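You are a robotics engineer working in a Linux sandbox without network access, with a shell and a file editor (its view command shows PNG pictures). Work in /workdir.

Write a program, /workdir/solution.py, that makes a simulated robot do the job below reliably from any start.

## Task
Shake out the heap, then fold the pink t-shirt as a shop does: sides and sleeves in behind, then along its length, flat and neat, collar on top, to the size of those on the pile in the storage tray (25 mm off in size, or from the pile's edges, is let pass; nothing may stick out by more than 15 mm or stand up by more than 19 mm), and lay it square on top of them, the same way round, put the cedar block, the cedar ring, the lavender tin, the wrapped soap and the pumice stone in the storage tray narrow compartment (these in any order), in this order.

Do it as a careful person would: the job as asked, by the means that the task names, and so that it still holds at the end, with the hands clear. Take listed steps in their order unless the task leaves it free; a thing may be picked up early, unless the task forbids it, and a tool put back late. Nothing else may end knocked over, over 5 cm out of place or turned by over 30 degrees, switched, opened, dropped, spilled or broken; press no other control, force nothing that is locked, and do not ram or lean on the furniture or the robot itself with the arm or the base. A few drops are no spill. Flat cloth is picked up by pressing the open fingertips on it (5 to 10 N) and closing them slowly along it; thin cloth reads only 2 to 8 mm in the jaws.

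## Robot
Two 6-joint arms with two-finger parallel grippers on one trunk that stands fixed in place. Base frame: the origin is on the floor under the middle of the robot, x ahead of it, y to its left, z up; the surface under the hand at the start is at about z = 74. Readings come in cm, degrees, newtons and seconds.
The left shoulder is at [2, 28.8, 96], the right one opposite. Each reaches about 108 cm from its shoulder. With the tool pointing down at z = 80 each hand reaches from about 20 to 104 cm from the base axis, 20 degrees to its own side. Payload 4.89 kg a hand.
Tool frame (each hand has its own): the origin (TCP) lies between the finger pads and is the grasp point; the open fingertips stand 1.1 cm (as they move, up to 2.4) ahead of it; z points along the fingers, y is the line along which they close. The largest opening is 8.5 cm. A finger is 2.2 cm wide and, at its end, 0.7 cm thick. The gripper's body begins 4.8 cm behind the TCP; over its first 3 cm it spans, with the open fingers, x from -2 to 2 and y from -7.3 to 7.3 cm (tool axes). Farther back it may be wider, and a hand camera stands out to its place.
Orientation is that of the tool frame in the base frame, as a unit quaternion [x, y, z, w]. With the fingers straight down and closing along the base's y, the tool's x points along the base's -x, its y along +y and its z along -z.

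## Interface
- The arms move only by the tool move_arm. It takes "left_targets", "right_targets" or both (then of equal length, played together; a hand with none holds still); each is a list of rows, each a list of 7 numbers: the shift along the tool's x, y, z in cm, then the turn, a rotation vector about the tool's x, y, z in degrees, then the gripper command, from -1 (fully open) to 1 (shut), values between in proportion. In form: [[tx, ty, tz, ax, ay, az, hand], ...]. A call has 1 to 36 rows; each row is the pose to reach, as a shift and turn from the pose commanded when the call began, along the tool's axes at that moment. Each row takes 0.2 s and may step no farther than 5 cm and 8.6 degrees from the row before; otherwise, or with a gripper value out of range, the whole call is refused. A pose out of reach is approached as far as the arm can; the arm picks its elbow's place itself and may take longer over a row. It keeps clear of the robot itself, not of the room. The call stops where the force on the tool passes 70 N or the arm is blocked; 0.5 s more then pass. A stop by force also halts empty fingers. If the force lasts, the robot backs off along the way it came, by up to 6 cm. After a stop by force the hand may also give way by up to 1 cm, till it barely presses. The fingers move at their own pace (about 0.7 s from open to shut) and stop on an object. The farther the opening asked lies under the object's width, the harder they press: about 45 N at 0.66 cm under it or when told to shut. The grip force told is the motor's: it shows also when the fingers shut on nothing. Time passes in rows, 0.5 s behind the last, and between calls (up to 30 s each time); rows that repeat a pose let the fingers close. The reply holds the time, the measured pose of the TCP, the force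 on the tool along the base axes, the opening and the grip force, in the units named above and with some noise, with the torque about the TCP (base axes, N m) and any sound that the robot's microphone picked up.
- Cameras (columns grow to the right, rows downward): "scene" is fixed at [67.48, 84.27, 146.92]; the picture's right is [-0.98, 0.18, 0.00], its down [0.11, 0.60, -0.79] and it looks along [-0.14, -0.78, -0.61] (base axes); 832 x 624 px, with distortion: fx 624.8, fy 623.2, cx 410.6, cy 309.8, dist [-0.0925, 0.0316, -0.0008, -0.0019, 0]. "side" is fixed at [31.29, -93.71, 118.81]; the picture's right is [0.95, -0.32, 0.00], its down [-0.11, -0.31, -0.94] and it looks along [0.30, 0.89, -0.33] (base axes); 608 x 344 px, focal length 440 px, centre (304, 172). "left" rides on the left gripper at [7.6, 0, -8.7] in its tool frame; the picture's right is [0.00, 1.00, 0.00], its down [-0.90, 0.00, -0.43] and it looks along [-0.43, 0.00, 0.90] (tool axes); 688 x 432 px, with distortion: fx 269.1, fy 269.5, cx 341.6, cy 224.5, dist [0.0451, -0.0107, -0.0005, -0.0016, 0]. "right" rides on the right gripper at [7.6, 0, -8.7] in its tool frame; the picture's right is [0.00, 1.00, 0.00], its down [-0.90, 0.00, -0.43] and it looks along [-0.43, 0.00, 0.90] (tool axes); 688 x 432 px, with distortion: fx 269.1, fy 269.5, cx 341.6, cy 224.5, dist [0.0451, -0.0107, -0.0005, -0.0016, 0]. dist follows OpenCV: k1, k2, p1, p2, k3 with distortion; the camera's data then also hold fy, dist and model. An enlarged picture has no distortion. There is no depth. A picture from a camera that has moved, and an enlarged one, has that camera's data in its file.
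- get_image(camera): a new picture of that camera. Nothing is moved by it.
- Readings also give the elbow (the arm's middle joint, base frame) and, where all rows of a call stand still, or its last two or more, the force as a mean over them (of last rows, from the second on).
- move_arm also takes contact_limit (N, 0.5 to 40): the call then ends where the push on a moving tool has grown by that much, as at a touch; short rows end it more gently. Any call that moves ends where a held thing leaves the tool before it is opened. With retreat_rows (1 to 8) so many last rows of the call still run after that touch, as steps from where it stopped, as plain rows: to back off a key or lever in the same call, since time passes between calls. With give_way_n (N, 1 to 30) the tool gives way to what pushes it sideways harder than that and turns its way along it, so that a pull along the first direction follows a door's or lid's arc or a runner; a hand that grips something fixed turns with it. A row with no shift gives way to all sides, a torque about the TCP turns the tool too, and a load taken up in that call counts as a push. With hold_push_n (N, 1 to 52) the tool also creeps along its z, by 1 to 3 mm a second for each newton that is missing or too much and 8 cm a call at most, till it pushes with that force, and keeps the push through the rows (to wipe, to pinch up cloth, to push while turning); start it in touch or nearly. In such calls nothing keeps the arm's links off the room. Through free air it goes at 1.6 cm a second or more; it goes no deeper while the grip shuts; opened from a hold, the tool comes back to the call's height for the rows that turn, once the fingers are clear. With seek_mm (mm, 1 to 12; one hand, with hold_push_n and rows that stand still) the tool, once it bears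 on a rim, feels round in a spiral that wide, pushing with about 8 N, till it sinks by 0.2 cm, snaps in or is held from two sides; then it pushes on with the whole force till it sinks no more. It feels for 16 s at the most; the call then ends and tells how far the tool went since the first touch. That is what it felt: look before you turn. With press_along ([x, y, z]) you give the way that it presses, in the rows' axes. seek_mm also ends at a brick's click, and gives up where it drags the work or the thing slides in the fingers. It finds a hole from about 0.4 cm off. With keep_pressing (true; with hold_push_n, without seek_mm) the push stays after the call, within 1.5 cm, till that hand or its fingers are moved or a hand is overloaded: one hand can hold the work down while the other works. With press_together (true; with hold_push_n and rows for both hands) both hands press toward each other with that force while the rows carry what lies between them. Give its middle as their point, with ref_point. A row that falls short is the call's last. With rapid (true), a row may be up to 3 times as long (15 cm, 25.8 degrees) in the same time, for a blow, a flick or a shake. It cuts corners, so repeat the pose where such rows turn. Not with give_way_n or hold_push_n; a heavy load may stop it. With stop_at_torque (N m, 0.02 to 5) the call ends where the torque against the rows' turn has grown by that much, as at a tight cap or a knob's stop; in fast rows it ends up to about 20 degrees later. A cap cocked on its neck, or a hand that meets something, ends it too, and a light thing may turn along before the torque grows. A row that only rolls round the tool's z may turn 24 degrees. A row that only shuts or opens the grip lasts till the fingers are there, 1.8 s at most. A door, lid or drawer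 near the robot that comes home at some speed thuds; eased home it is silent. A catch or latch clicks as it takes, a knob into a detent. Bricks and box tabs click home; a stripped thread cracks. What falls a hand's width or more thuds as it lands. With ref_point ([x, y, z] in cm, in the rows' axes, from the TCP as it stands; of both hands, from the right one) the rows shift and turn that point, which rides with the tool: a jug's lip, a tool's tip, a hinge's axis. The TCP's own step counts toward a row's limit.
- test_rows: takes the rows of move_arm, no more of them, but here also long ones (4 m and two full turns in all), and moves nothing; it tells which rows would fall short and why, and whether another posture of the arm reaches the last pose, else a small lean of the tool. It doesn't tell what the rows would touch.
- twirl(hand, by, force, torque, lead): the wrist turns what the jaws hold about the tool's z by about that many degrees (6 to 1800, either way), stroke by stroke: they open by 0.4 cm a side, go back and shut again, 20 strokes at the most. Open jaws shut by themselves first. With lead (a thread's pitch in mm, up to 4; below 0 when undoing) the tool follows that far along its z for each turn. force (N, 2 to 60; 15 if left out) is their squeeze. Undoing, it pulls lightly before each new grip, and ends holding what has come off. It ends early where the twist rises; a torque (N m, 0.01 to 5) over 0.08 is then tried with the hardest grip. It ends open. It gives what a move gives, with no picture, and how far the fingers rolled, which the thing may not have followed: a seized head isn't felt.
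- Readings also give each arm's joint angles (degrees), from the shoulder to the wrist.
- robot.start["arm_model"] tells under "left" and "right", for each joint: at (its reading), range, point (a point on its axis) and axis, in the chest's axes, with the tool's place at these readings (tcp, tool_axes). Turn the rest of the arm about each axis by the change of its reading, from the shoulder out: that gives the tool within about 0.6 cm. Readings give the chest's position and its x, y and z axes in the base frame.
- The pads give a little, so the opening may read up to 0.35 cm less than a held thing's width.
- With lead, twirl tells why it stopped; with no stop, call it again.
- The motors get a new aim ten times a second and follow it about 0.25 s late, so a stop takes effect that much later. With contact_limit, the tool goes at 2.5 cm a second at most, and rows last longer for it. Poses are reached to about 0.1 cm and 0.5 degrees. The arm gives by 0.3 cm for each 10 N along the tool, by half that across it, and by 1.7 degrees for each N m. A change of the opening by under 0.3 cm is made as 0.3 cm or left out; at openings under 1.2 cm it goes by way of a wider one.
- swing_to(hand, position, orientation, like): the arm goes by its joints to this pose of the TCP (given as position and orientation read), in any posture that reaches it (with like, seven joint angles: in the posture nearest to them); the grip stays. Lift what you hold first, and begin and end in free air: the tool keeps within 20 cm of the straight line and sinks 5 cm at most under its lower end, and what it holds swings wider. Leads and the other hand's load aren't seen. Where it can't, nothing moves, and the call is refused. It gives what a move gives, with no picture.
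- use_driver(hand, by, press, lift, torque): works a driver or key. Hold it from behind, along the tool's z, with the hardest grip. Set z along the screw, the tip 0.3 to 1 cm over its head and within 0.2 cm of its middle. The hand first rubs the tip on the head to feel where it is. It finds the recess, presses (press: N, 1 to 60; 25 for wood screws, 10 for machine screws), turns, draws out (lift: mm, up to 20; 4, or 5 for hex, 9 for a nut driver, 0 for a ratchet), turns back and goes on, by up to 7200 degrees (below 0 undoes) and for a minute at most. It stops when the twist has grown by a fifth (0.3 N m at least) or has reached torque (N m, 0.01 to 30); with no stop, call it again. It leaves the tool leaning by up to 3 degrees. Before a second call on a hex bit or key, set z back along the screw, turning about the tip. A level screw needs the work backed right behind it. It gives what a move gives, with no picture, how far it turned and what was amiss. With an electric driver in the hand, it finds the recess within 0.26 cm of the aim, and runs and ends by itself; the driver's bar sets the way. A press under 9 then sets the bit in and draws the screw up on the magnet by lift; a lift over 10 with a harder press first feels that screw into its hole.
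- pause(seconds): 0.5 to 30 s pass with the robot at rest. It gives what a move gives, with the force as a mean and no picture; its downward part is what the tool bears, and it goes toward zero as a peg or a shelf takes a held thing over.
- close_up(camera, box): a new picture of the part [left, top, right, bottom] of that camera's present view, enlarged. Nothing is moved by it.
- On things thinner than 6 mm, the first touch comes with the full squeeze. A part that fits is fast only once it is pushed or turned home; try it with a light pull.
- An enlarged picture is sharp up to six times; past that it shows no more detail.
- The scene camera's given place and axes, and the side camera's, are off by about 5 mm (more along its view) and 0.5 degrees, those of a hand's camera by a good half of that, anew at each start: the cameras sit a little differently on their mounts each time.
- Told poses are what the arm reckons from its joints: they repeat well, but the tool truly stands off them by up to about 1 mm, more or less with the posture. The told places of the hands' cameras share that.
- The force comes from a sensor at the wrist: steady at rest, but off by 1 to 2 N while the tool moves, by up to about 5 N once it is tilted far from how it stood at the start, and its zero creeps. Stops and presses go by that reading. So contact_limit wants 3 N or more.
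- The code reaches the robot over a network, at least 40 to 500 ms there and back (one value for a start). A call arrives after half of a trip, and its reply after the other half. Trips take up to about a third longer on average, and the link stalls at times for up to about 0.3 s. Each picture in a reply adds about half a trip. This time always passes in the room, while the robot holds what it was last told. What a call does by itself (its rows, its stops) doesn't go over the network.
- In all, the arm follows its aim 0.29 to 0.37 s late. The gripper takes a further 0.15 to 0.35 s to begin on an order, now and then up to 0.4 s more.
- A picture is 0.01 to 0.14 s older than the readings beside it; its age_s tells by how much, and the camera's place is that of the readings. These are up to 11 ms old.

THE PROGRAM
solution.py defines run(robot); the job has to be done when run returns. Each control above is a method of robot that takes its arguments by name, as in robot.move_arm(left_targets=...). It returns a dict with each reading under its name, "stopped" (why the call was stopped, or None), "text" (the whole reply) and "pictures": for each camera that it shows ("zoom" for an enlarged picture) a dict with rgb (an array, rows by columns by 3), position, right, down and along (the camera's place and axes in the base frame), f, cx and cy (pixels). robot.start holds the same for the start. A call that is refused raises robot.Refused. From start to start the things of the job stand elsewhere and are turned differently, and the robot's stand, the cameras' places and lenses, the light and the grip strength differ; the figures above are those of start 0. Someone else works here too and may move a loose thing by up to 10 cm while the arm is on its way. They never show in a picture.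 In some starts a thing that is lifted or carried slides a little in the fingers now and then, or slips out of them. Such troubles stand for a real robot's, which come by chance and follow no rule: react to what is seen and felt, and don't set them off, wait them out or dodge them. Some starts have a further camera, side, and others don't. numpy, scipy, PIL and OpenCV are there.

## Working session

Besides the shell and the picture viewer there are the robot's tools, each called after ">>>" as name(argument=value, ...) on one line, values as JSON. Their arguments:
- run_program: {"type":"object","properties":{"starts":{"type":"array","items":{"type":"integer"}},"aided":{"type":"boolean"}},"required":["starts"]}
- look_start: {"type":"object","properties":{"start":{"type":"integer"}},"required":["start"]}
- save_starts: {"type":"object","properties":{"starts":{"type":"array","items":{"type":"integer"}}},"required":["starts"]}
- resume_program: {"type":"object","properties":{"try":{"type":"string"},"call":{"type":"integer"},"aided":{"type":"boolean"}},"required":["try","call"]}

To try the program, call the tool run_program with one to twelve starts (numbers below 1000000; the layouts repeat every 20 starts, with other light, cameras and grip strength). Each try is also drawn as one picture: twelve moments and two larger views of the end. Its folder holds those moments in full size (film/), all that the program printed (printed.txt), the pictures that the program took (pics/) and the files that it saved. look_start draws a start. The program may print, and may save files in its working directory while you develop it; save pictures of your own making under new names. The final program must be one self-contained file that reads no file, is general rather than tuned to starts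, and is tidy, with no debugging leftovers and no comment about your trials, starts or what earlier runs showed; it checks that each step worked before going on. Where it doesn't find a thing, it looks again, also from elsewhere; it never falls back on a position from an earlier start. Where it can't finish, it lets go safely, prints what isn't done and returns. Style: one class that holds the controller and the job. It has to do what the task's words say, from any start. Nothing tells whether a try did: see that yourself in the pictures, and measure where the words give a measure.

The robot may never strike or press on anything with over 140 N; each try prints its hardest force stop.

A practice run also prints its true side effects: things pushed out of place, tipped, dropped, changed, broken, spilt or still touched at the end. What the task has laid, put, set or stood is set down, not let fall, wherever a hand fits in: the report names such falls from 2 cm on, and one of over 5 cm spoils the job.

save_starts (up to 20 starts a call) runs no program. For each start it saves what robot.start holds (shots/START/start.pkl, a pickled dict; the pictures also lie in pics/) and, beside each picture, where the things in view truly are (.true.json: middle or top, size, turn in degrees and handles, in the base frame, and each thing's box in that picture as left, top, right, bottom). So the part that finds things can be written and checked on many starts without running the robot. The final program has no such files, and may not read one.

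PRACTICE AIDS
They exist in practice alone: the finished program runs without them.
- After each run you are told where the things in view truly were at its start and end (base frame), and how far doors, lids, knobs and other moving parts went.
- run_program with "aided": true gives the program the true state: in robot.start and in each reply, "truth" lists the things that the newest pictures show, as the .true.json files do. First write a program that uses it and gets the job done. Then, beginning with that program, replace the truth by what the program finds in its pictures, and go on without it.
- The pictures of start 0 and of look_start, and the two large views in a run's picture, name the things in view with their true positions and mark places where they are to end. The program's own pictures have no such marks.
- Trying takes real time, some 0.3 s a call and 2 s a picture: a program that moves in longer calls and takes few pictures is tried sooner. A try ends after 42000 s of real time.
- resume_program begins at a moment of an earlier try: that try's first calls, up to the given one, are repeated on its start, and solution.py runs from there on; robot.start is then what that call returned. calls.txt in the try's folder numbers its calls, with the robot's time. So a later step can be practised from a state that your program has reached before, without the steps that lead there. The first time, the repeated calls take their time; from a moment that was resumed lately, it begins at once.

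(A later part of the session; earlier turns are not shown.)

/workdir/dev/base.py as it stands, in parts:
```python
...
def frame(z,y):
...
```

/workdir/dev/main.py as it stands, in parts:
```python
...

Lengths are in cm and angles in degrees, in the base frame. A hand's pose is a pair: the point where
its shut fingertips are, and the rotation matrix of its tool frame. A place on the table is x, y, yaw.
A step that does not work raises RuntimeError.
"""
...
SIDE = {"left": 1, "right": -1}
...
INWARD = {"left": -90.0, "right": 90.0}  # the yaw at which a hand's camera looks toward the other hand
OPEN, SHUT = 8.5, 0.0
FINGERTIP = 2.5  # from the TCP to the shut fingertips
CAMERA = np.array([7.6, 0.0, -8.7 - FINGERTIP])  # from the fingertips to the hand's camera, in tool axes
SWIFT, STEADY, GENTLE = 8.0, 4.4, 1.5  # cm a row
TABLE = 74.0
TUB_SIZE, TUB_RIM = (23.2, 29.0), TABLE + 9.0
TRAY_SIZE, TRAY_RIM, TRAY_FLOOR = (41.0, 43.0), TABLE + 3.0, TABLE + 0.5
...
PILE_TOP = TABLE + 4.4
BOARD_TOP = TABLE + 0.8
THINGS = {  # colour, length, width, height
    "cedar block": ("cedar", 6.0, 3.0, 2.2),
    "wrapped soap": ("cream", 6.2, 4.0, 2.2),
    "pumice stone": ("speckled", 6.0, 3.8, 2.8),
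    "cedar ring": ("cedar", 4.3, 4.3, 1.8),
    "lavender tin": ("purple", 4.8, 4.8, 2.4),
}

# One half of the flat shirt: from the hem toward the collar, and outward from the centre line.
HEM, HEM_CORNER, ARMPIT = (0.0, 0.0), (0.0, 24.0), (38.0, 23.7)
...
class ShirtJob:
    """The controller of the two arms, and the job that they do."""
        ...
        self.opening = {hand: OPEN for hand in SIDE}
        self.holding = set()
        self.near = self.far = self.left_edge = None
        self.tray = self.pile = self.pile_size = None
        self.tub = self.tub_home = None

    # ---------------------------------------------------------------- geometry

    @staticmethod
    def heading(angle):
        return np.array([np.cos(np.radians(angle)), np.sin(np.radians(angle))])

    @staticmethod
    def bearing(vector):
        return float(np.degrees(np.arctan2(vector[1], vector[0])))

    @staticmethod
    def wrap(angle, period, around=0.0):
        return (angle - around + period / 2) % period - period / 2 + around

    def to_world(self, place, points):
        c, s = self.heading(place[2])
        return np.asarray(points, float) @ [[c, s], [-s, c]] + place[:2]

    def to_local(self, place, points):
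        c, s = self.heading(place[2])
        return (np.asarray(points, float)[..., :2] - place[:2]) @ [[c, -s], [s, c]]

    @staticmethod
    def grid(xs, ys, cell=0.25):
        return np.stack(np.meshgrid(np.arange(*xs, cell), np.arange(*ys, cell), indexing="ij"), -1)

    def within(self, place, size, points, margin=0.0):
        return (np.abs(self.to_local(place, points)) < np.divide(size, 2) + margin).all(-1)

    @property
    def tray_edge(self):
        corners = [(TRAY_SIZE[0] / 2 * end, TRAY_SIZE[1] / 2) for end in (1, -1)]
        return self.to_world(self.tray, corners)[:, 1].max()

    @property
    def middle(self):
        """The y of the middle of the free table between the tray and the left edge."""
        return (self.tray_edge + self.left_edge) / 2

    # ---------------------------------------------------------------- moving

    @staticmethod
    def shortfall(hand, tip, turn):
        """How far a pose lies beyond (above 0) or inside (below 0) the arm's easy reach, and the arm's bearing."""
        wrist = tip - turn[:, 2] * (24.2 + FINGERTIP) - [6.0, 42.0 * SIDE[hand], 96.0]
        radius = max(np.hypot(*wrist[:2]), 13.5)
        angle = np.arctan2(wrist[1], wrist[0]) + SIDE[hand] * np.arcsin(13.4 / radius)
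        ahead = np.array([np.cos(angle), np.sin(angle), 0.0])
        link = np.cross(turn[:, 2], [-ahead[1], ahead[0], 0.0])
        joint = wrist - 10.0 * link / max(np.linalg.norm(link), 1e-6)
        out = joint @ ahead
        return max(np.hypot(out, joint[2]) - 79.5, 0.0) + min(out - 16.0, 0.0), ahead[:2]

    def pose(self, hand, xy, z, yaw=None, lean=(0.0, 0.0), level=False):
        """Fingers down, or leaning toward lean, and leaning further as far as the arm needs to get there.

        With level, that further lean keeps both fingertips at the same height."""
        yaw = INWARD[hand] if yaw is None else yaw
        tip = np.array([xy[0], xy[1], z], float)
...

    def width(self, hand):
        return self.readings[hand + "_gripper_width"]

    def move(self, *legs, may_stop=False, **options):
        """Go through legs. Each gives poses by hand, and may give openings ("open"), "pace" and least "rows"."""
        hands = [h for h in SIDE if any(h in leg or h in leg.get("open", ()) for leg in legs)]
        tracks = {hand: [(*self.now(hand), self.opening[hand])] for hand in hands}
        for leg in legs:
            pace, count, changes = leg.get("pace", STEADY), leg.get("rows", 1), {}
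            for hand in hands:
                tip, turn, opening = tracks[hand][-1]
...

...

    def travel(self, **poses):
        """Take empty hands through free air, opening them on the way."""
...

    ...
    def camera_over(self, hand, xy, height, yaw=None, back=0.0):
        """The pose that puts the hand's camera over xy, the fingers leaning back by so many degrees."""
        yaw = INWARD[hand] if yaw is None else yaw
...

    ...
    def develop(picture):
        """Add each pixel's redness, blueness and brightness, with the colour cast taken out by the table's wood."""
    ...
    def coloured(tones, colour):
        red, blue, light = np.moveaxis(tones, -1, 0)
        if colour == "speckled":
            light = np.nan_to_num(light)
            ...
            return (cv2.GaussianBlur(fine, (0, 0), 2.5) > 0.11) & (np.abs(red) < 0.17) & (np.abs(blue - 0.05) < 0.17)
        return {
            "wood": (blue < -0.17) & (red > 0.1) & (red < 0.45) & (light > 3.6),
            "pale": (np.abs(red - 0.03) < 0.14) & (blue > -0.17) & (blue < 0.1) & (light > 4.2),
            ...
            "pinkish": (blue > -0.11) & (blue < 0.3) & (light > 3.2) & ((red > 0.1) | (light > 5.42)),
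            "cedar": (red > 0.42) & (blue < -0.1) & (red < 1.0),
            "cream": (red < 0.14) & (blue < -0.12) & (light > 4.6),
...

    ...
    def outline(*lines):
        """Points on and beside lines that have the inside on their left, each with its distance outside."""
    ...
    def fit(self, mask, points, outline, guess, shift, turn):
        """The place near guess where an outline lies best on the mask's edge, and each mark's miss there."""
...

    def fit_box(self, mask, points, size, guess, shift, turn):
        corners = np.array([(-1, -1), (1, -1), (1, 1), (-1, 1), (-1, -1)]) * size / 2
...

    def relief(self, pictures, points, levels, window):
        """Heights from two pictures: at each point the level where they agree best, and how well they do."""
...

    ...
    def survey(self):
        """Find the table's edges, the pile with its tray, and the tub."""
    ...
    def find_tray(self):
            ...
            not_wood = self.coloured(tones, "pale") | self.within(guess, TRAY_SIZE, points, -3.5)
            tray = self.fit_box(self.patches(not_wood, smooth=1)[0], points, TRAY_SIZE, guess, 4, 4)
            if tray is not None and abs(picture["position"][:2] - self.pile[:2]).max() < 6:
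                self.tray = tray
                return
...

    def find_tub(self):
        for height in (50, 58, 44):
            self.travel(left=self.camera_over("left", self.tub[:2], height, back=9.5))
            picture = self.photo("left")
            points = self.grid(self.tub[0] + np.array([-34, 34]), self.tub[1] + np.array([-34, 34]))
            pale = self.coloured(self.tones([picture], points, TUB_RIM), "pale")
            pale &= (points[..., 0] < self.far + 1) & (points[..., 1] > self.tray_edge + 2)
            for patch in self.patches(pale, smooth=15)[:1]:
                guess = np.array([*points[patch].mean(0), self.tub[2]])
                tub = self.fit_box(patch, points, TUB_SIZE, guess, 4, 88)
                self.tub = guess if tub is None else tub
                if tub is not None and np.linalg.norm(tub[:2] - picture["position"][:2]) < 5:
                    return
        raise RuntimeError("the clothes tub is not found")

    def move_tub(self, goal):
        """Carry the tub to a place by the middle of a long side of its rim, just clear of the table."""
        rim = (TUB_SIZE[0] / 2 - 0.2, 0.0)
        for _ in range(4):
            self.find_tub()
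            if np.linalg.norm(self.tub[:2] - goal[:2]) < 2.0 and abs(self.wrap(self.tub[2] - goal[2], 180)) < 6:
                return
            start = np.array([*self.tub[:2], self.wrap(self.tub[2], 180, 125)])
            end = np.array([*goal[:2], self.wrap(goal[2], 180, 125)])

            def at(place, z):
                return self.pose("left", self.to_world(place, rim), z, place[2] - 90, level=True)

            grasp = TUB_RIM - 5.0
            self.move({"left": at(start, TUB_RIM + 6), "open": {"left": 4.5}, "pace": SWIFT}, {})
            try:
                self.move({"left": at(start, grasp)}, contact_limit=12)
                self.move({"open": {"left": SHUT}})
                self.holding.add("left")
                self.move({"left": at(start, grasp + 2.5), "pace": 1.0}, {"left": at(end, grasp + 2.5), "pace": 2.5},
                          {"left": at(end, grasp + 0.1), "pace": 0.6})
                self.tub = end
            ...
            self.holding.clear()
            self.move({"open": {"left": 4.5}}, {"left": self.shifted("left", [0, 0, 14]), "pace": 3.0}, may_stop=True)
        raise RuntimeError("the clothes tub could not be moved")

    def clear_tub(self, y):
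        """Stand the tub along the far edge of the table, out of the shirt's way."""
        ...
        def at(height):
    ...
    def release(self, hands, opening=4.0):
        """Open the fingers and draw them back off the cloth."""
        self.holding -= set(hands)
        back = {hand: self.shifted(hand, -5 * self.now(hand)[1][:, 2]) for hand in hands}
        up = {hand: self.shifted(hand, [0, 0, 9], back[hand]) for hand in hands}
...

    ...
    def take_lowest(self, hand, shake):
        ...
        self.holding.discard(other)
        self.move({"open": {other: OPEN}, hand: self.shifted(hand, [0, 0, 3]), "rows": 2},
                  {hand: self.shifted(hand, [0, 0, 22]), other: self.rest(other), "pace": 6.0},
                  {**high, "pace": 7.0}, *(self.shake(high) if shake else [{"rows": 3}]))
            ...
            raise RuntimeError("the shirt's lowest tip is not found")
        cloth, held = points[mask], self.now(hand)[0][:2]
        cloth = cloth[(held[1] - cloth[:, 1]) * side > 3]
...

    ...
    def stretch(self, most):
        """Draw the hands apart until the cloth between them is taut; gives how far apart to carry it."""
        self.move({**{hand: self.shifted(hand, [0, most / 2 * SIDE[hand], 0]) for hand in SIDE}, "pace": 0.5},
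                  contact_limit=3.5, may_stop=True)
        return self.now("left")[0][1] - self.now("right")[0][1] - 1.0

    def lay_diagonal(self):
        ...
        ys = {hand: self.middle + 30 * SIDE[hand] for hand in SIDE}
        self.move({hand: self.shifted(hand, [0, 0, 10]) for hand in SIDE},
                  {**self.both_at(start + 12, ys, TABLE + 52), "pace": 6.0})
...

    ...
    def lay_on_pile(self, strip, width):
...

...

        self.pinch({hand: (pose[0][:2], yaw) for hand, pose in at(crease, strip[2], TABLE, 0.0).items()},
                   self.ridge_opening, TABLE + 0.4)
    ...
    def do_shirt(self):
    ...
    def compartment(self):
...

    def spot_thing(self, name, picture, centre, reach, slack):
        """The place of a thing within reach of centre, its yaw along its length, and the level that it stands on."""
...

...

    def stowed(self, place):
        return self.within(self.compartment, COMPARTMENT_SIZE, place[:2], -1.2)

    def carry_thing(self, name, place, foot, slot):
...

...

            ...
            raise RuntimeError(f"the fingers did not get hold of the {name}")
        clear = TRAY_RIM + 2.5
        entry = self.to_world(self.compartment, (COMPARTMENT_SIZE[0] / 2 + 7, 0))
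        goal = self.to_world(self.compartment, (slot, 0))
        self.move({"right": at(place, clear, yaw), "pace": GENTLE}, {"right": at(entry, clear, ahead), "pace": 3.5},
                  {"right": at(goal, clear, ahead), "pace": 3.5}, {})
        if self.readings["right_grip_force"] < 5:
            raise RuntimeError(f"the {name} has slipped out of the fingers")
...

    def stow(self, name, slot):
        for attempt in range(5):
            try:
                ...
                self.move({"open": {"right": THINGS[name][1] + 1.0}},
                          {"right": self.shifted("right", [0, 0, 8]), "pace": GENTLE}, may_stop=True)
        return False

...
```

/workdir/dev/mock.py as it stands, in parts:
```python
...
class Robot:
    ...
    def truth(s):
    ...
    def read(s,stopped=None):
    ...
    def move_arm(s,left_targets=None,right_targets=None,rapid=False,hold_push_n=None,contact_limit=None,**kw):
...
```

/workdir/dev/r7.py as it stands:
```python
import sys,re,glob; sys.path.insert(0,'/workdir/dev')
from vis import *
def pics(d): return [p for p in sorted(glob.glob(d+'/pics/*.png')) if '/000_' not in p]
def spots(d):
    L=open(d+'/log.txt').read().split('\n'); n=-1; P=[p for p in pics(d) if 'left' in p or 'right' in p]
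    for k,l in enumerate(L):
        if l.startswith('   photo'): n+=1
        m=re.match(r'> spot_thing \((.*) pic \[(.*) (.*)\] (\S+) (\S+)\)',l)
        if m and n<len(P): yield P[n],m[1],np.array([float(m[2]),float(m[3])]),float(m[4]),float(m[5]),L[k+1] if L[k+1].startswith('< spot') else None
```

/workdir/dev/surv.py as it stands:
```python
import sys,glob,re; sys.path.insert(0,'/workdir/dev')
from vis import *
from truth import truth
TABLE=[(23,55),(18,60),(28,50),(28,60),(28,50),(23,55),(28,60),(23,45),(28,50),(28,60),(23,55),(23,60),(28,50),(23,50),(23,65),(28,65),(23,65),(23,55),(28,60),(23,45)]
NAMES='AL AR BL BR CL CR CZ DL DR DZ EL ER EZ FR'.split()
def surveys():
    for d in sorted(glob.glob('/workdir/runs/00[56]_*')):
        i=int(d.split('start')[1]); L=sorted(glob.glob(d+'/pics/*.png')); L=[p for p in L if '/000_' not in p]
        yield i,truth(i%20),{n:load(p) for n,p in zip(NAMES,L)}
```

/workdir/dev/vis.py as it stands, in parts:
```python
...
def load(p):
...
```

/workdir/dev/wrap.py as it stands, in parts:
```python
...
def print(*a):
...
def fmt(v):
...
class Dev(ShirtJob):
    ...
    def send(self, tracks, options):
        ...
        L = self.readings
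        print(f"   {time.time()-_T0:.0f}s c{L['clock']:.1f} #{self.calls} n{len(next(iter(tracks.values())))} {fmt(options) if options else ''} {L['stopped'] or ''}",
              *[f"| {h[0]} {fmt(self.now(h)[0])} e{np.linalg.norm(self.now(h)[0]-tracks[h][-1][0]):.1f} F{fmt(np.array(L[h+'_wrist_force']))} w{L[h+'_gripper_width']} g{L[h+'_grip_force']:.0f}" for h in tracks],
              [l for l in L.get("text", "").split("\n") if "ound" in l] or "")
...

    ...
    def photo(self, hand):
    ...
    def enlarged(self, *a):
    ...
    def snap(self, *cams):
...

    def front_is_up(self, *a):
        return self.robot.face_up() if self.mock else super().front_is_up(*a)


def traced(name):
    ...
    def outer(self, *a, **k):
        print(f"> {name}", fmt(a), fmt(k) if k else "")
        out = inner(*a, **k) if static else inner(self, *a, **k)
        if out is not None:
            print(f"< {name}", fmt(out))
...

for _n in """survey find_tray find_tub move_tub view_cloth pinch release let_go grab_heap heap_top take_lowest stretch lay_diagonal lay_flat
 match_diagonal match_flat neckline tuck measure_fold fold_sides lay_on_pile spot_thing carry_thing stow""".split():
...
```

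```bash
cd /workdir; python3 - <<'E'
s=open('dev/main.py').read()
def sub(a,b,new):
    global s
    i=s.index(a); j=s.index(b,i); s=s[:i]+new+s[j:]
def rep(a,b,n=1):
    global s
    assert s.count(a)>=1,a
    s=s.replace(a,b)
rep('''A hand's pose is a pair: the point where
its shut fingertips are, and the rotation matrix of its tool frame. A place on the table is x, y, yaw.
''','''A place on the table is x, y, yaw. A hand's
pose is x, y, z of its shut fingertips, its yaw, and how far its fingers lean toward x and toward y.
''')
sub('    @staticmethod\n    def shortfall','    def width(self, hand):','''    @staticmethod
    def axes(pose):
        """The tool's axes in a pose, as the columns of a matrix."""
        lean = Rotation.from_rotvec([pose[5], -pose[4], 0.0], degrees=True)
        return (lean * Rotation.from_euler("yz", [180.0, pose[3]], degrees=True)).as_matrix()

    def shortfall(self, hand, pose):
        """How far a pose lies beyond (above 0) or inside (below 0) the arm's easy reach, and the arm's heading."""
        fingers = self.axes(pose)[:, 2]
        wrist = pose[:3] - fingers * (24.2 + FINGERTIP) - [6.0, 42.0 * SIDE[hand], 96.0]
        radius = max(np.hypot(*wrist[:2]), 13.5)
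        angle = np.arctan2(wrist[1], wrist[0]) + SIDE[hand] * np.arcsin(13.4 / radius)
        ahead = np.array([np.cos(angle), np.sin(angle), 0.0])
        link = np.cross(fingers, [-ahead[1], ahead[0], 0.0])
        joint = wrist - 10.0 * link / max(np.linalg.norm(link), 1e-6)
        out = joint @ ahead
        return max(np.hypot(out, joint[2]) - 79.5, 0.0) + min(out - 16.0, 0.0), ahead[:2]

    def pose(self, hand, xy, z, yaw=None, lean=(0.0, 0.0), level=False):
        """Fingers down, or leaning by lean, and leaning further as far as the arm needs to get there.

        With level, that further lean keeps both fingertips at the same height."""
        pose = np.array([xy[0], xy[1], z, INWARD[hand] if yaw is None else yaw, *lean], float)
        while True:
            short, way = self.shortfall(hand, pose)
            if short == 0 or np.linalg.norm(pose[4:]) > (35 if level else 88):
                return pose
            if level:
                way = self.heading(pose[3]) * np.copysign(1.0, way @ self.heading(pose[3]))
            further = np.array([*pose[:4], *(pose[4:] + 1.5 * np.sign(short) * way)])
            if abs(self.shortfall(hand, further)[0]) >= abs(short):
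                return pose
            pose = further

    def now(self, hand):
        _, jaws, fingers = Rotation.from_quat(self.readings[hand + "_orientation"]).as_matrix().T
        lean = self.heading(self.bearing(fingers)) * np.degrees(np.arccos(np.clip(-fingers[2], -1, 1)))
        jaws = Rotation.from_rotvec([-lean[1], lean[0], 0.0], degrees=True).apply(jaws)
        yaw = self.wrap(self.bearing(jaws) - 90, 360, -20 * SIDE[hand])
        return np.array([*(self.readings[hand + "_position"] + FINGERTIP * fingers), yaw, *lean])

    @staticmethod
    def shifted(pose, shift):
        return pose + [*shift, 0.0, 0.0, 0.0]

    def raised(self, hand, by):
        return self.shifted(self.now(hand), (0.0, 0.0, by))

''')
sub('        tracks = {hand: [(*self.now','    def travel(','''        tracks = {hand: [np.append(self.now(hand), self.opening[hand])] for hand in hands}
        for leg in legs:
            pace, count, goals = leg.get("pace", STEADY), leg.get("rows", 1), {}
            for hand, track in tracks.items():
                goals[hand] = np.append(leg.get(hand, track[-1][:6]), leg.get("open", {}).get(hand, track[-1][6]))
                change = goals[hand] - track[-1]
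                count = max(count, np.linalg.norm(change[:3]) / pace, np.linalg.norm(change[3:6]) / max(1.9 * pace, 6))
            for hand, track in tracks.items():
                track.extend(np.linspace(track[-1], goals[hand], int(np.ceil(count)) + 1)[1:])
        total = len(tracks[hands[0]]) - 1
        for chunk in np.array_split(np.arange(1, total + 1), int(np.ceil(total / 36))):
            self.send({hand: np.array(track)[chunk] for hand, track in tracks.items()}, options)
            if any(self.width(hand) < 0.1 for hand in self.holding):
                raise RuntimeError("what the hand held has slipped out of its fingers")
            astray = max(np.linalg.norm((self.now(hand) - track[chunk[-1]][:6])[:3]) for hand, track in tracks.items())
            if self.readings["stopped"] or astray > 4:
                if may_stop:
                    return True
                raise RuntimeError(f"the arm was stopped ({self.readings['stopped'] or 'out of reach'})")
        return False

    def send(self, tracks, options):
        targets, rapid = {}, False
        for hand, track in tracks.items():
            poses = np.vstack([self.now(hand), track[:, :6]])
            axes = np.array([self.axes(pose) for pose in poses])
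            tcps = poses[:, :3] - FINGERTIP * axes[:, :, 2]
            shifts, turns = (tcps - tcps[0]) @ axes[0], Rotation.from_matrix(axes[0].T @ axes)
            rapid |= np.linalg.norm(np.diff(shifts, axis=0), axis=1).max() > 4.95
            rapid |= np.degrees((turns[:-1].inv() * turns[1:]).magnitude()).max() > 8.5
            grips = np.clip(1 - 2 * track[:, 6] / OPEN, -1, 1)
            targets[hand + "_targets"] = np.column_stack([shifts[1:], turns[1:].as_rotvec(degrees=True), grips]).tolist()
            self.opening[hand] = track[-1, 6]
        if rapid:
            options = dict(options, rapid=True)
        try:
            self.readings = self.robot.move_arm(**targets, **options)
        except self.robot.Refused as refusal:
            raise RuntimeError(f"a move was refused ({refusal})") from refusal

''')
sub('''        """The pose that puts the hand's camera''','    @staticmethod\n    def develop','''        """The pose that puts the hand's camera over xy, or as near as it gets, the fingers leaning back."""
        yaw = INWARD[hand] if yaw is None else yaw
        view = np.array([xy[0], xy[1], TABLE + height, yaw, *(-back * self.heading(yaw))])
        for _ in range(30):
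            pose = self.shifted(view, -self.axes(view) @ CAMERA)
            short, way = self.shortfall(hand, pose)
            if short == 0:
                break
            view += np.sign(short) * np.array([*(-0.5 * way), 0.0, 0.0, *way])
        return pose

''')
sub('        if colour == "speckled":','        return {\n            "wood"','')
sub('            "cedar": (red > 0.42)','            "slate"','')
rep('''    @staticmethod
    def patches(''','''    @staticmethod
    def likeness(tones, look):
        """How much each point looks like one of the small things, from 0 to 1."""
        def ramp(value, none, full):
            return np.nan_to_num(np.clip((value - none) / (full - none), 0, 1))

        red, blue, light = np.moveaxis(tones, -1, 0)
        if look == "cedar":
            return ramp(red, 0.31, 0.42) * ramp(blue, 0.0, -0.1)
        if look == "purple":
            return ramp(blue, 0.2, 0.33) * ramp(red, 0.0, 0.06)
        if look == "cream":
            brightest = np.percentile(np.nan_to_num(light), 99.5)
            return ramp(blue, -0.04, -0.12) * ramp(red, 0.2, 0.13) * ramp(light - brightest, -0.55, -0.25)
        grain = np.sqrt(np.maximum(cv2.cornerMinEigenVal(np.nan_to_num(light, nan=4.5), 5), 0))
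        return ramp(grain, 0.06, 0.12) * ramp(np.abs(red), 0.22, 0.12)

    @staticmethod
    def patches(''')
sub('    def fit_box(','    def relief(','''    @staticmethod
    def corners(size):
        return np.array([(-1, -1), (1, -1), (1, 1), (-1, 1), (-1, -1)]) * size / 2

''')
rep('''            tray = self.fit_box(self.patches(not_wood, smooth=1)[0], points, TRAY_SIZE, guess, 4, 4)
            if tray is not None and abs(picture["position"][:2] - self.pile[:2]).max() < 6:
''','''            rim = self.outline(self.corners(TRAY_SIZE))
            tray, misses = self.fit(self.patches(not_wood, smooth=1)[0], points, rim, guess, 4, 4)
            if np.mean(np.abs(misses) < 0.8) > 0.5 and abs(picture["position"][:2] - self.pile[:2]).max() < 6:
''')
sub('    def find_tub(self):','    def move_tub','''    def find_tub(self):
        for height in (48, 56, 42):
            over = (min(self.tub[0], 80.0), max(self.tub[1], 15.0))
            self.travel(left=self.camera_over("left", over, height, 90.0, back=9.5))
            if self.read_tub(self.photo("left")):
                return
        raise RuntimeError("the clothes tub is not found")

    def read_tub(self, picture):
        """Fit the outline that the tub's rim and foot make together, where it stands out against the table."""
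        eye = picture["position"]
        shrink = (eye[2] - TUB_RIM) / (eye[2] - TABLE)

        def on_table(spots, margin):
            x, y = np.moveaxis(eye[:2] + (spots - eye[:2]) / shrink, -1, 0)
            return (x < self.far - margin) & (y < self.left_edge - margin) & (y > self.tray_edge + 2 + margin)

        points = self.grid(self.tub[0] + np.array([-34, 34]), self.tub[1] + np.array([-34, 34]))
        pale = self.coloured(self.tones([picture], points, TUB_RIM), "pale") & on_table(points, -1.0)
        for patch in self.patches(pale, smooth=15)[:1]:
            fits = []
            for yaw in range(0, 180, 30):
                tub = np.array([*points[patch].mean(0), yaw])
                for shift, turn in ((6, 16), (1.5, 4)):
                    rim = self.to_world(tub, self.corners(TUB_SIZE))
                    both = self.to_local(tub, np.vstack([rim, eye[:2] + (rim - eye[:2]) * shrink]))
                    hull = cv2.convexHull(both.astype("f4"))[:, 0]
                    marks = self.outline([*hull, hull[0]])
                    marks = marks[on_table(self.to_world(tub, marks[:, :2]), 0.5)]
                    tub, misses = self.fit(patch, points, marks, tub, shift, turn)
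                fits.append((np.sum(np.abs(misses) < 0.7) - np.sum(np.abs(misses) > 0.7), *tub))
            self.tub = np.array(max(fits)[1:])
            return max(fits)[0] > 25
        return False

''')
rep('''{"left": self.shifted("left", [0, 0, 14]), "pace": 3.0}''','''{"left": self.raised("left", 14), "pace": 3.0}''')
rep('''            self.move({"left": at(start, TUB_RIM + 6), "open": {"left": 4.5}, "pace": SWIFT}, {})
            try:
                self.move({"left": at(start, grasp)}, contact_limit=12)
''','''            self.move({"left": at(start, TUB_RIM + 6), "open": {"left": 5.0}, "pace": SWIFT}, {"left": at(start, TUB_RIM + 1)})
            try:
                self.move({"left": at(start, grasp)}, contact_limit=12)
''')
rep('self.move({"open": {"left": 4.5}}, {"left": self.raised','self.move({"open": {"left": 5.0}}, {"left": self.raised')
sub('        back = {hand: self.shifted(hand, -5','    @staticmethod\n    def tip_of','''        back = {hand: self.shifted(self.now(hand), -5 * self.axes(self.now(hand))[:, 2]) for hand in hands}
        up = {hand: self.shifted(pose, (0, 0, max(0.0, TABLE + 18 - pose[2]))) for hand, pose in back.items()}
        self.move({"open": dict.fromkeys(hands, opening)}, {**back, "pace": 2.5}, up)

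    def let_go(self):
        """After a trouble: set down what is still held, over the free table, and lift the hands."""
        held = [hand for hand in self.holding if self.width(hand) >= 0.1]
        self.holding.clear()
        legs = [{hand: self.raised(hand, max(0.0, TABLE + 25 - self.now(hand)[2])) for hand in SIDE}]
        if held:
            spots = {hand: (self.near + 28, self.middle + 16 * SIDE[hand] * (len(held) - 1)) for hand in held}
            legs.append({hand: self.pose(hand, spots[hand], TABLE + 60) if hand in held else self.rest(hand)
                         for hand in SIDE})
            legs.append({hand: self.pose(hand, spots[hand], TABLE + 12) for hand in held})
        self.move(*legs, may_stop=True)
        if held:
            self.release(held, OPEN)

    def shake(self, poses):
        """Legs that shake what hangs from these poses."""
        low = {hand: self.shifted(pose, (0, 0, -9)) for hand, pose in poses.items()}
        return [{**pose, "pace": 10.0} for pose in (low, poses, low, poses)] + [{"rows": 2}]

''')
rep('hand: self.shifted(hand, [0, 0, 3])','hand: self.raised(hand, 3)')
rep('hand: self.shifted(hand, [0, 0, 22])','hand: self.raised(hand, 22)')
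rep('self.now(hand)[0][:2]','self.now(hand)[:2]')
rep('self.shifted(hand, [0, most / 2 * SIDE[hand], 0]) for hand in SIDE}, "pace": 0.5},\n                  contact_limit','self.shifted(self.now(hand), (0, most / 2 * SIDE[hand], 0)) for hand in SIDE},\n                   "pace": 0.5}, contact_limit')
rep('self.now("left")[0][1] - self.now("right")[0][1]','self.now("left")[1] - self.now("right")[1]')
rep('self.shifted(hand, [0, 0, 10])','self.raised(hand, 10)')
rep('(pose[0][:2], yaw)','(pose[:2], yaw)')
rep('self.shifted("right", [0, 0, 8])','self.raised("right", 8)')
sub('    def spot_thing(','    def stowed(','''    def spot_thing(self, name, picture, centre, reach):
        """The place of a thing within reach of centre, its yaw along its length, and the level that it stands on."""
        look, length, width, height = THINGS[name]
        cell = 0.12
        points = self.grid(centre[0] + np.array([-reach, reach]), centre[1] + np.array([-reach, reach]), cell)
        tones = self.tones([picture], points, BOARD_TOP + height)
        likeness = self.likeness(tones, look) * (points[..., 0] > self.near + 1) * (points[..., 0] < self.far)
        window = self.grid((-40, 41), (-40, 41), 1) * cell

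        def match(yaw):
            local = np.abs(self.to_local(np.array([0, 0, yaw]), window))
            beyond = (local - (length / 2, width / 2)).max(-1)
            if length == width:
                beyond = np.linalg.norm(local, axis=-1) - length / 2
            top = np.clip(0.5 - beyond / cell, 0, 1) * (beyond > -RING_WALL if "ring" in name else 1)
            rest = np.clip(0.5 - (beyond - 0.8) / cell, 0, 1) - top
            scores = cv2.filter2D(likeness, -1, top / top.sum() - rest / rest.sum(), borderType=cv2.BORDER_CONSTANT)
            return scores.max(), *points[np.unravel_index(scores.argmax(), scores.shape)], yaw

        best = match(0.0)
        if length != width:
            best = max(map(match, max(map(match, range(0, 180, 12)))[3] + np.arange(-7.5, 8, 1.5)))
        if best[0] < 0.55:
            return None
        place = np.array(best[1:])
        around = self.within(place, (length, width), points, 1.5) & ~self.within(place, (length, width), points, 0.5)
        return place, BOARD_TOP if self.coloured(tones, "slate")[around].mean() > 0.3 else TABLE

    def look_at_thing(self, name, centre, height):
        self.travel(right=self.camera_over("right", centre, height, back=9.5))
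        return self.spot_thing(name, self.photo("right"), centre, height - 15)

    def find_thing(self, name):
        """Search for a thing from above, then look at it closely."""
        beyond = self.to_world(self.tray, (TRAY_SIZE[0] / 2 + 10, 0))
        for centre in (beyond + [0, 4], beyond + [0, 22], beyond - [0, 16], self.compartment[:2], self.tray[:2]):
            seen = self.look_at_thing(name, centre, 38)
            seen = seen and self.look_at_thing(name, seen[0][:2], 24)
            if seen:
                return seen
        raise RuntimeError(f"the {name} is not found")

''')
rep('''                goal = self.to_world(self.compartment, (slot, 0))
                self.travel(right=self.camera_over("right", goal, 25))
                seen = self.spot_thing(name, self.photo("right"), goal, 8, 1.2)
                if seen is not None and self.stowed(seen[0]):''','''                seen = self.look_at_thing(name, self.to_world(self.compartment, (slot, 0)), 26)
                if seen and self.stowed(seen[0]):''')
rep('clear = TRAY_RIM + 2.5','clear = TRAY_RIM + 1.8')
rep('for attempt in range(5):','for _ in range(5):')
rep('''    "lavender tin": ("purple", 4.8, 4.8, 2.4),
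}
''','''    "lavender tin": ("purple", 4.8, 4.8, 2.4),
}
RING_WALL = 1.4
''')
rep('# colour, length','# look, length')
open('dev/main.py','w').write(s)
s=open('dev/wrap.py').read()
s=s.replace("{fmt(self.now(h)[0])} e{np.linalg.norm(self.now(h)[0]-tracks[h][-1][0]):.1f}","{fmt(self.now(h))} e{np.linalg.norm(self.now(h)[:3]-tracks[h][-1][:3]):.1f}")
s=s.replace("find_tub move_tub","find_tub read_tub move_tub").replace("L['stopped'] or ''","(L['stopped'] or '')[:70]")
s=s.replace('''        print(f"> {name}", fmt(a), fmt(k) if k else "")
''','''        print(f"> {name}", fmt(a), fmt(k) if k else "")
        self.check(name)
''').replace('''    def front_is_up(''','''    def check(self, name):
        pass

    def front_is_up(''')
open('dev/wrap.py','w').write(s)
E
cat > /tmp/t6.py <<'E'
import sys,time; sys.path.insert(0,'dev')
from r7 import *
from surv import surveys,truth,TABLE as TB
from main import *
class Rb: start={}
def mk(i):
    j=ShirtJob(Rb); j.near,j.left_edge=TB[i%20]; j.far=j.near+80; t=truth(i%20)['storage tray']; j.tray=np.array([*t['centre'][:2],t['yaw']+90]); return j
for i,T,P in surveys():
    if 'CL' in P and 'clothes tub' in T:
        j=mk(i); t=T['clothes tub']; j.tub=np.array([*t['centre'][:2],0.])+3; t0=time.time(); ok=j.read_tub(j.develop(P['CL'])); print(i,ok,(j.tub[:2]-t['centre'][:2]).round(1),round(j.wrap(j.tub[2]-t['yaw'],180),1),round(time.time()-t0,1))
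for i,x,y in((0,91,32.5),(1,86,37.9),(2,96,27.5),(9,95.9,37),(16,91,42.5),(19,91,22.5)):
    for f in [p for p in pics(f'runs/007_start{i}') if 'left' in p][4:6]:
        j=mk(i); j.tub=np.array([x,y,0.]); p=j.develop(load(f)); ok=j.read_tub(p); print(i,f[-12:],p['position'].round(),ok,(j.tub-[x,y,0]).round(1))
E
python3 /tmp/t6.py
```

```text
0 True [0.3 0.1] 0.0 0.2
1 True [-0.1  0.5] 0.6 0.1
12 True [-0.1  0.1] 0.7 0.1
19 True [-0.  -0.1] 0.3 0.1
5 True [-0.  -0.3] 0.4 0.1
16 True [-0.1 -0. ] 0.1 0.1
27 True [ 0.  -0.1] 0.1 0.1
33 True [0.1 0.2] -0.4 0.1
4 True [-0.  -0.2] -0.2 0.1
0 023_left.png [ 92.  31. 115.] True [-0.  -0.4  0. ]
0 224_left.png [ 92.  31. 115.] True [-0.  -0.4  0. ]
1 024_left.png [ 86.  38. 124.] True [ -0.3   0.5 180. ]
1 118_left.png [ 86.  38. 124.] True [-0.3  0.5 -0. ]
2 023_left.png [ 97.  29. 116.] False [ 3.6 -3.5 90. ]
2 167_left.png [ 97.  29. 116.] False [ 3.6 -3.5 90. ]
9 024_left.png [ 95.  37. 124.] True [ 5.  -2.3 73.9]
9 026_left.png [ 96.  37. 130.] False [0. 0. 0.]
16 024_left.png [ 92.  41. 116.] True [-0.  -0.1  0. ]
16 188_left.png [ 92.  41. 116.] True [-0.  -0.1  0. ]
19 023_left.png [ 92.  21. 115.] True [-0.5 -0.6  0. ]
19 244_left.png [ 92.  21. 115.] True [-0.5 -0.6  0.4]
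```

```bash
cd /workdir; cat > dev/x2.py <<'E'
class Enough(Exception):
    pass


class Job(Dev):
    def check(self, name):
        if not self.mock and name in ("grab_heap", "lay_flat", "tuck", "lay_on_pile", "stow") and time.time() - _T0 > (6300 if name != "grab_heap" else 3600):
            raise Enough(name)

    def lay_flat(self, hem, upper, w):
        super().lay_flat(hem, upper, w)
        if self.mock:
            c = self.robot.c
            s = 1 if upper[1] > hem[1] else -1
            c.x = np.c_[max(self.near + 4, 26) + 22 - s * c.uv[:, 0], self.middle + s * (c.uv[:, 1] - 32), 74.3 + 0 * c.uv[:, 0]]
            c.v[:] = 0

    def move(self, *legs, **k):
        out = super().move(*legs, **k)
        if self.holding and getattr(self, "filming", False):
            self.snap("scene", "side")
        return out

    def tuck(self, *a):
        self.filming = True
        super().tuck(*a)

    def view_cloth(self):
        out = super().view_cloth()
        self.snap("scene")
        return out

    def run(self):
        self.tuck_drag, self.tuck_lean = {0: (3, 30), 9: (3, 30), 1: (2, 0), 15: (2, 0), 7: (4, 45), 2: (4, 45)}.get(self.layout, (3, 30))
        self.sleeve_hold = (51.0, 27.0) if self.layout in (0, 1, 7) else (49.0, 31.0)
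        self.survey()
        print(self.near, self.far, self.left_edge, fmt(self.pile), fmt(self.pile_size), fmt(self.tray))
        self.clear_tub(self.left_edge - TUB_SIZE[1] / 2 - 8)
        builtins.print("shirt", self.do_shirt())
        self.filming = False
        for dy in (-7, 7):
            self.travel(right=self.camera_over("right", self.pile[:2] + [0, dy], 45, back=9.5))
            self.enlarged("right", self.photo("right"), self.to_world(self.pile, self.corners((44, 36))), PILE_TOP + 2)
        self.snap("scene", "side")
        if not self.mock:
            self.stow("pumice stone", 0.0)
        self.travel(right=self.rest("right"))
        self.move_tub(self.tub_home)
        self.travel(left=self.rest("left"))
E
cat dev/main.py dev/wrap.py dev/x2.py > solution.py; python3 dev/mock.py 0; cut -c1-200 /tmp/mock0/log.txt | grep -v '^   '| sed -n 10,130p
```

```text
shirt False
EXC RuntimeError('the clothes tub could not be moved')
layout 0 clock 527 real 35
time 527.4999999999998
> find_tub () 
> read_tub (pic) 
< read_tub True
> find_tub () 
> read_tub (pic) 
< read_tub True
> view_cloth () 
< view_cloth (<(352, 380)> <(352, 380, 2)> {left:pic right:pic})
> match_flat (<(352, 380)> <(352, 380, 2)>) 
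< match_flat ([71.3 4.5 117.5] (25.1 38.6 32.1))
> match_diagonal (<(352, 380)> <(352, 380, 2)>) 
> grab_heap ([48.5 12.4]) 
> heap_top ((pic pic) [48.5 12.4]) 
< heap_top ([50.7 13.2] 76.0)
> pinch ({left:([50.7 13.2] None)} 6.0 74.5) 
< grab_heap left
> take_lowest (left) {shake:True}
> pinch ({right:([48.7 28.4] 107.2)} 6.0) 
< take_lowest right
> take_lowest (right) {shake:False}
> pinch ({left:([53.8 16.9] -122.7)} 6.0) 
< take_lowest left
> lay_diagonal () 
> stretch (16) 
< stretch 60.0
> release ({left:1 right:-1}) 
> view_cloth () 
< view_cloth (<(352, 380)> <(352, 380, 2)> {left:pic right:pic})
> match_flat (<(352, 380)> <(352, 380, 2)>) 
< match_flat ([53.6 -12.0 85.6] (9.6 5.7 5.8))
> match_diagonal (<(352, 380)> <(352, 380, 2)>) 
< match_diagonal ([68.5 -11.5] [34.8 25.9])
> move_tub ([90.9 8.6 180.0]) 
> find_tub () 
> read_tub (pic) 
< read_tub True
> find_tub () 
> read_tub (pic) 
< read_tub True
> find_tub () 
> read_tub (pic) 
< read_tub True
> find_tub () 
> read_tub (pic) 
< read_tub False
> read_tub (pic) 
< read_tub True
folding the shirt: the clothes tub could not be moved
> let_go () 
> view_cloth () 
< view_cloth (<(352, 380)> <(352, 380, 2)> {left:pic right:pic})
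> match_flat (<(352, 380)> <(352, 380, 2)>) 
< match_flat ([45.2 44.4 -70.2] (3.0 9.7 1.2))
> match_diagonal (<(352, 380)> <(352, 380, 2)>) 
< match_diagonal ([68.8 -10.9] [34.2 25.6])
> lay_flat ([68.8 -10.9] [34.2 25.6] 21.0) 
> pinch ({left:([34.2 25.6] -46.6) right:([68.8 -10.9] 133.4)} 5.0) 
> stretch (8) 
< stretch 50.3
> release ({left:1 right:-1}) 
> view_cloth () 
< view_cloth (<(352, 380)> <(352, 380, 2)> {left:pic right:pic})
> match_flat (<(352, 380)> <(352, 380, 2)>) 
< match_flat ([49.0 -13.5 90.0] (0.011 0.170 0.072))
> lay_flat ([70.5 -11.4] [76.0 37.4] 27.0) 
> pinch ({left:([76.0 37.4] -96.4) right:([70.5 -11.4] 83.6)} 5.0) 
> stretch (8) 
< stretch 49.1
> release ({left:1 right:-1}) 
> view_cloth () 
< view_cloth (<(352, 380)> <(352, 380, 2)> {left:pic right:pic})
> match_flat (<(352, 380)> <(352, 380, 2)>) 
< match_flat ([49.0 -13.5 90.0] (0.020 0.161 0.076))
> lay_flat ([70.5 -11.4] [76.0 37.4] 27.0) 
> pinch ({left:([76.0 37.4] -96.4) right:([70.5 -11.4] 83.6)} 5.0) 
> stretch (8) 
< stretch 49.1
> release ({left:1 right:-1}) 
> view_cloth () 
< view_cloth (<(352, 380)> <(352, 380, 2)> {left:pic right:pic})
> match_flat (<(352, 380)> <(352, 380, 2)>) 
< match_flat ([49.0 -13.5 90.0] (0.017 0.162 0.071))
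> lay_flat ([70.5 -11.4] [76.0 37.4] 27.0) 
> pinch ({left:([76.0 37.4] -96.4) right:([70.5 -11.4] 83.6)} 5.0) 
> stretch (8) 
< stretch 49.1
> release ({left:1 right:-1}) 
> view_cloth () 
< view_cloth (<(352, 380)> <(352, 380, 2)> {left:pic right:pic})
> match_flat (<(352, 380)> <(352, 380, 2)>) 
< match_flat ([49.0 -13.5 90.0] (0.020 0.158 0.080))
> lay_flat ([70.5 -11.4] [76.0 37.4] 27.0) 
> pinch ({left:([76.0 37.4] -96.4) right:([70.5 -11.4] 83.6)} 5.0) 
> stretch (8) 
< stretch 49.1
> release ({left:1 right:-1}) 
> view_cloth () 
< view_cloth (<(352, 380)> <(352, 380, 2)> {left:pic right:pic})
> match_flat (<(352, 380)> <(352, 380, 2)>) 
< match_flat ([49.0 -13.5 90.0] (0.024 0.164 0.075))
> lay_flat ([70.5 -11.4] [76.0 37.4] 27.0) 
> pinch ({left:([76.0 37.4] -96.4) right:([70.5 -11.4] 83.6)} 5.0) 
> stretch (8) 
< stretch 49.1
> release ({left:1 right:-1}) 
> view_cloth () 
< view_cloth (<(352, 380)> <(352, 380, 2)> {left:pic right:pic})
> match_flat (<(352, 380)> <(352, 380, 2)>) 
< match_flat ([49.0 -13.5 90.0] (0.017 0.170 0.076))
> lay_flat ([70.5 -11.4] [76.0 37.4] 27.0) 
> pinch ({left:([76.0 37.4] -96.4) right:([70.5 -11.4] 83.6)} 5.0) 
> stretch (8) 
< stretch 49.1
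> release ({left:1 right:-1}) 
> view_cloth () 
< view_cloth (<(352, 380)> <(352, 380, 2)> {left:pic right:pic})
> match_flat (<(352, 380)> <(352, 380, 2)>) 
< match_flat ([49.0 -13.5 89.9] (0.024 0.170 0.070))
> lay_flat ([70.5 -11.4] [76.0 37.4] 27.0) 
> pinch ({left:([76.0 37.4] -96.4) right:([70.5 -11.4] 83.6)} 5.0) 
> stretch (8) /workdir/dev/mock.py:116: DeprecationWarning: Arrays of 2-dimensional vectors are deprecated. Use arrays of 3-dimensional vectors instead. (deprecated in NumPy 2.0)
  X=s.c.x[s.c.T]; U=s.c.uv[s.c.T]; n=np.cross(X[:,1]-X[:,0],X[:,2]-X[:,0])[:,2]; m=np.cross(U[:,1]-U[:,0],U[:,2]-U[:,0])
```

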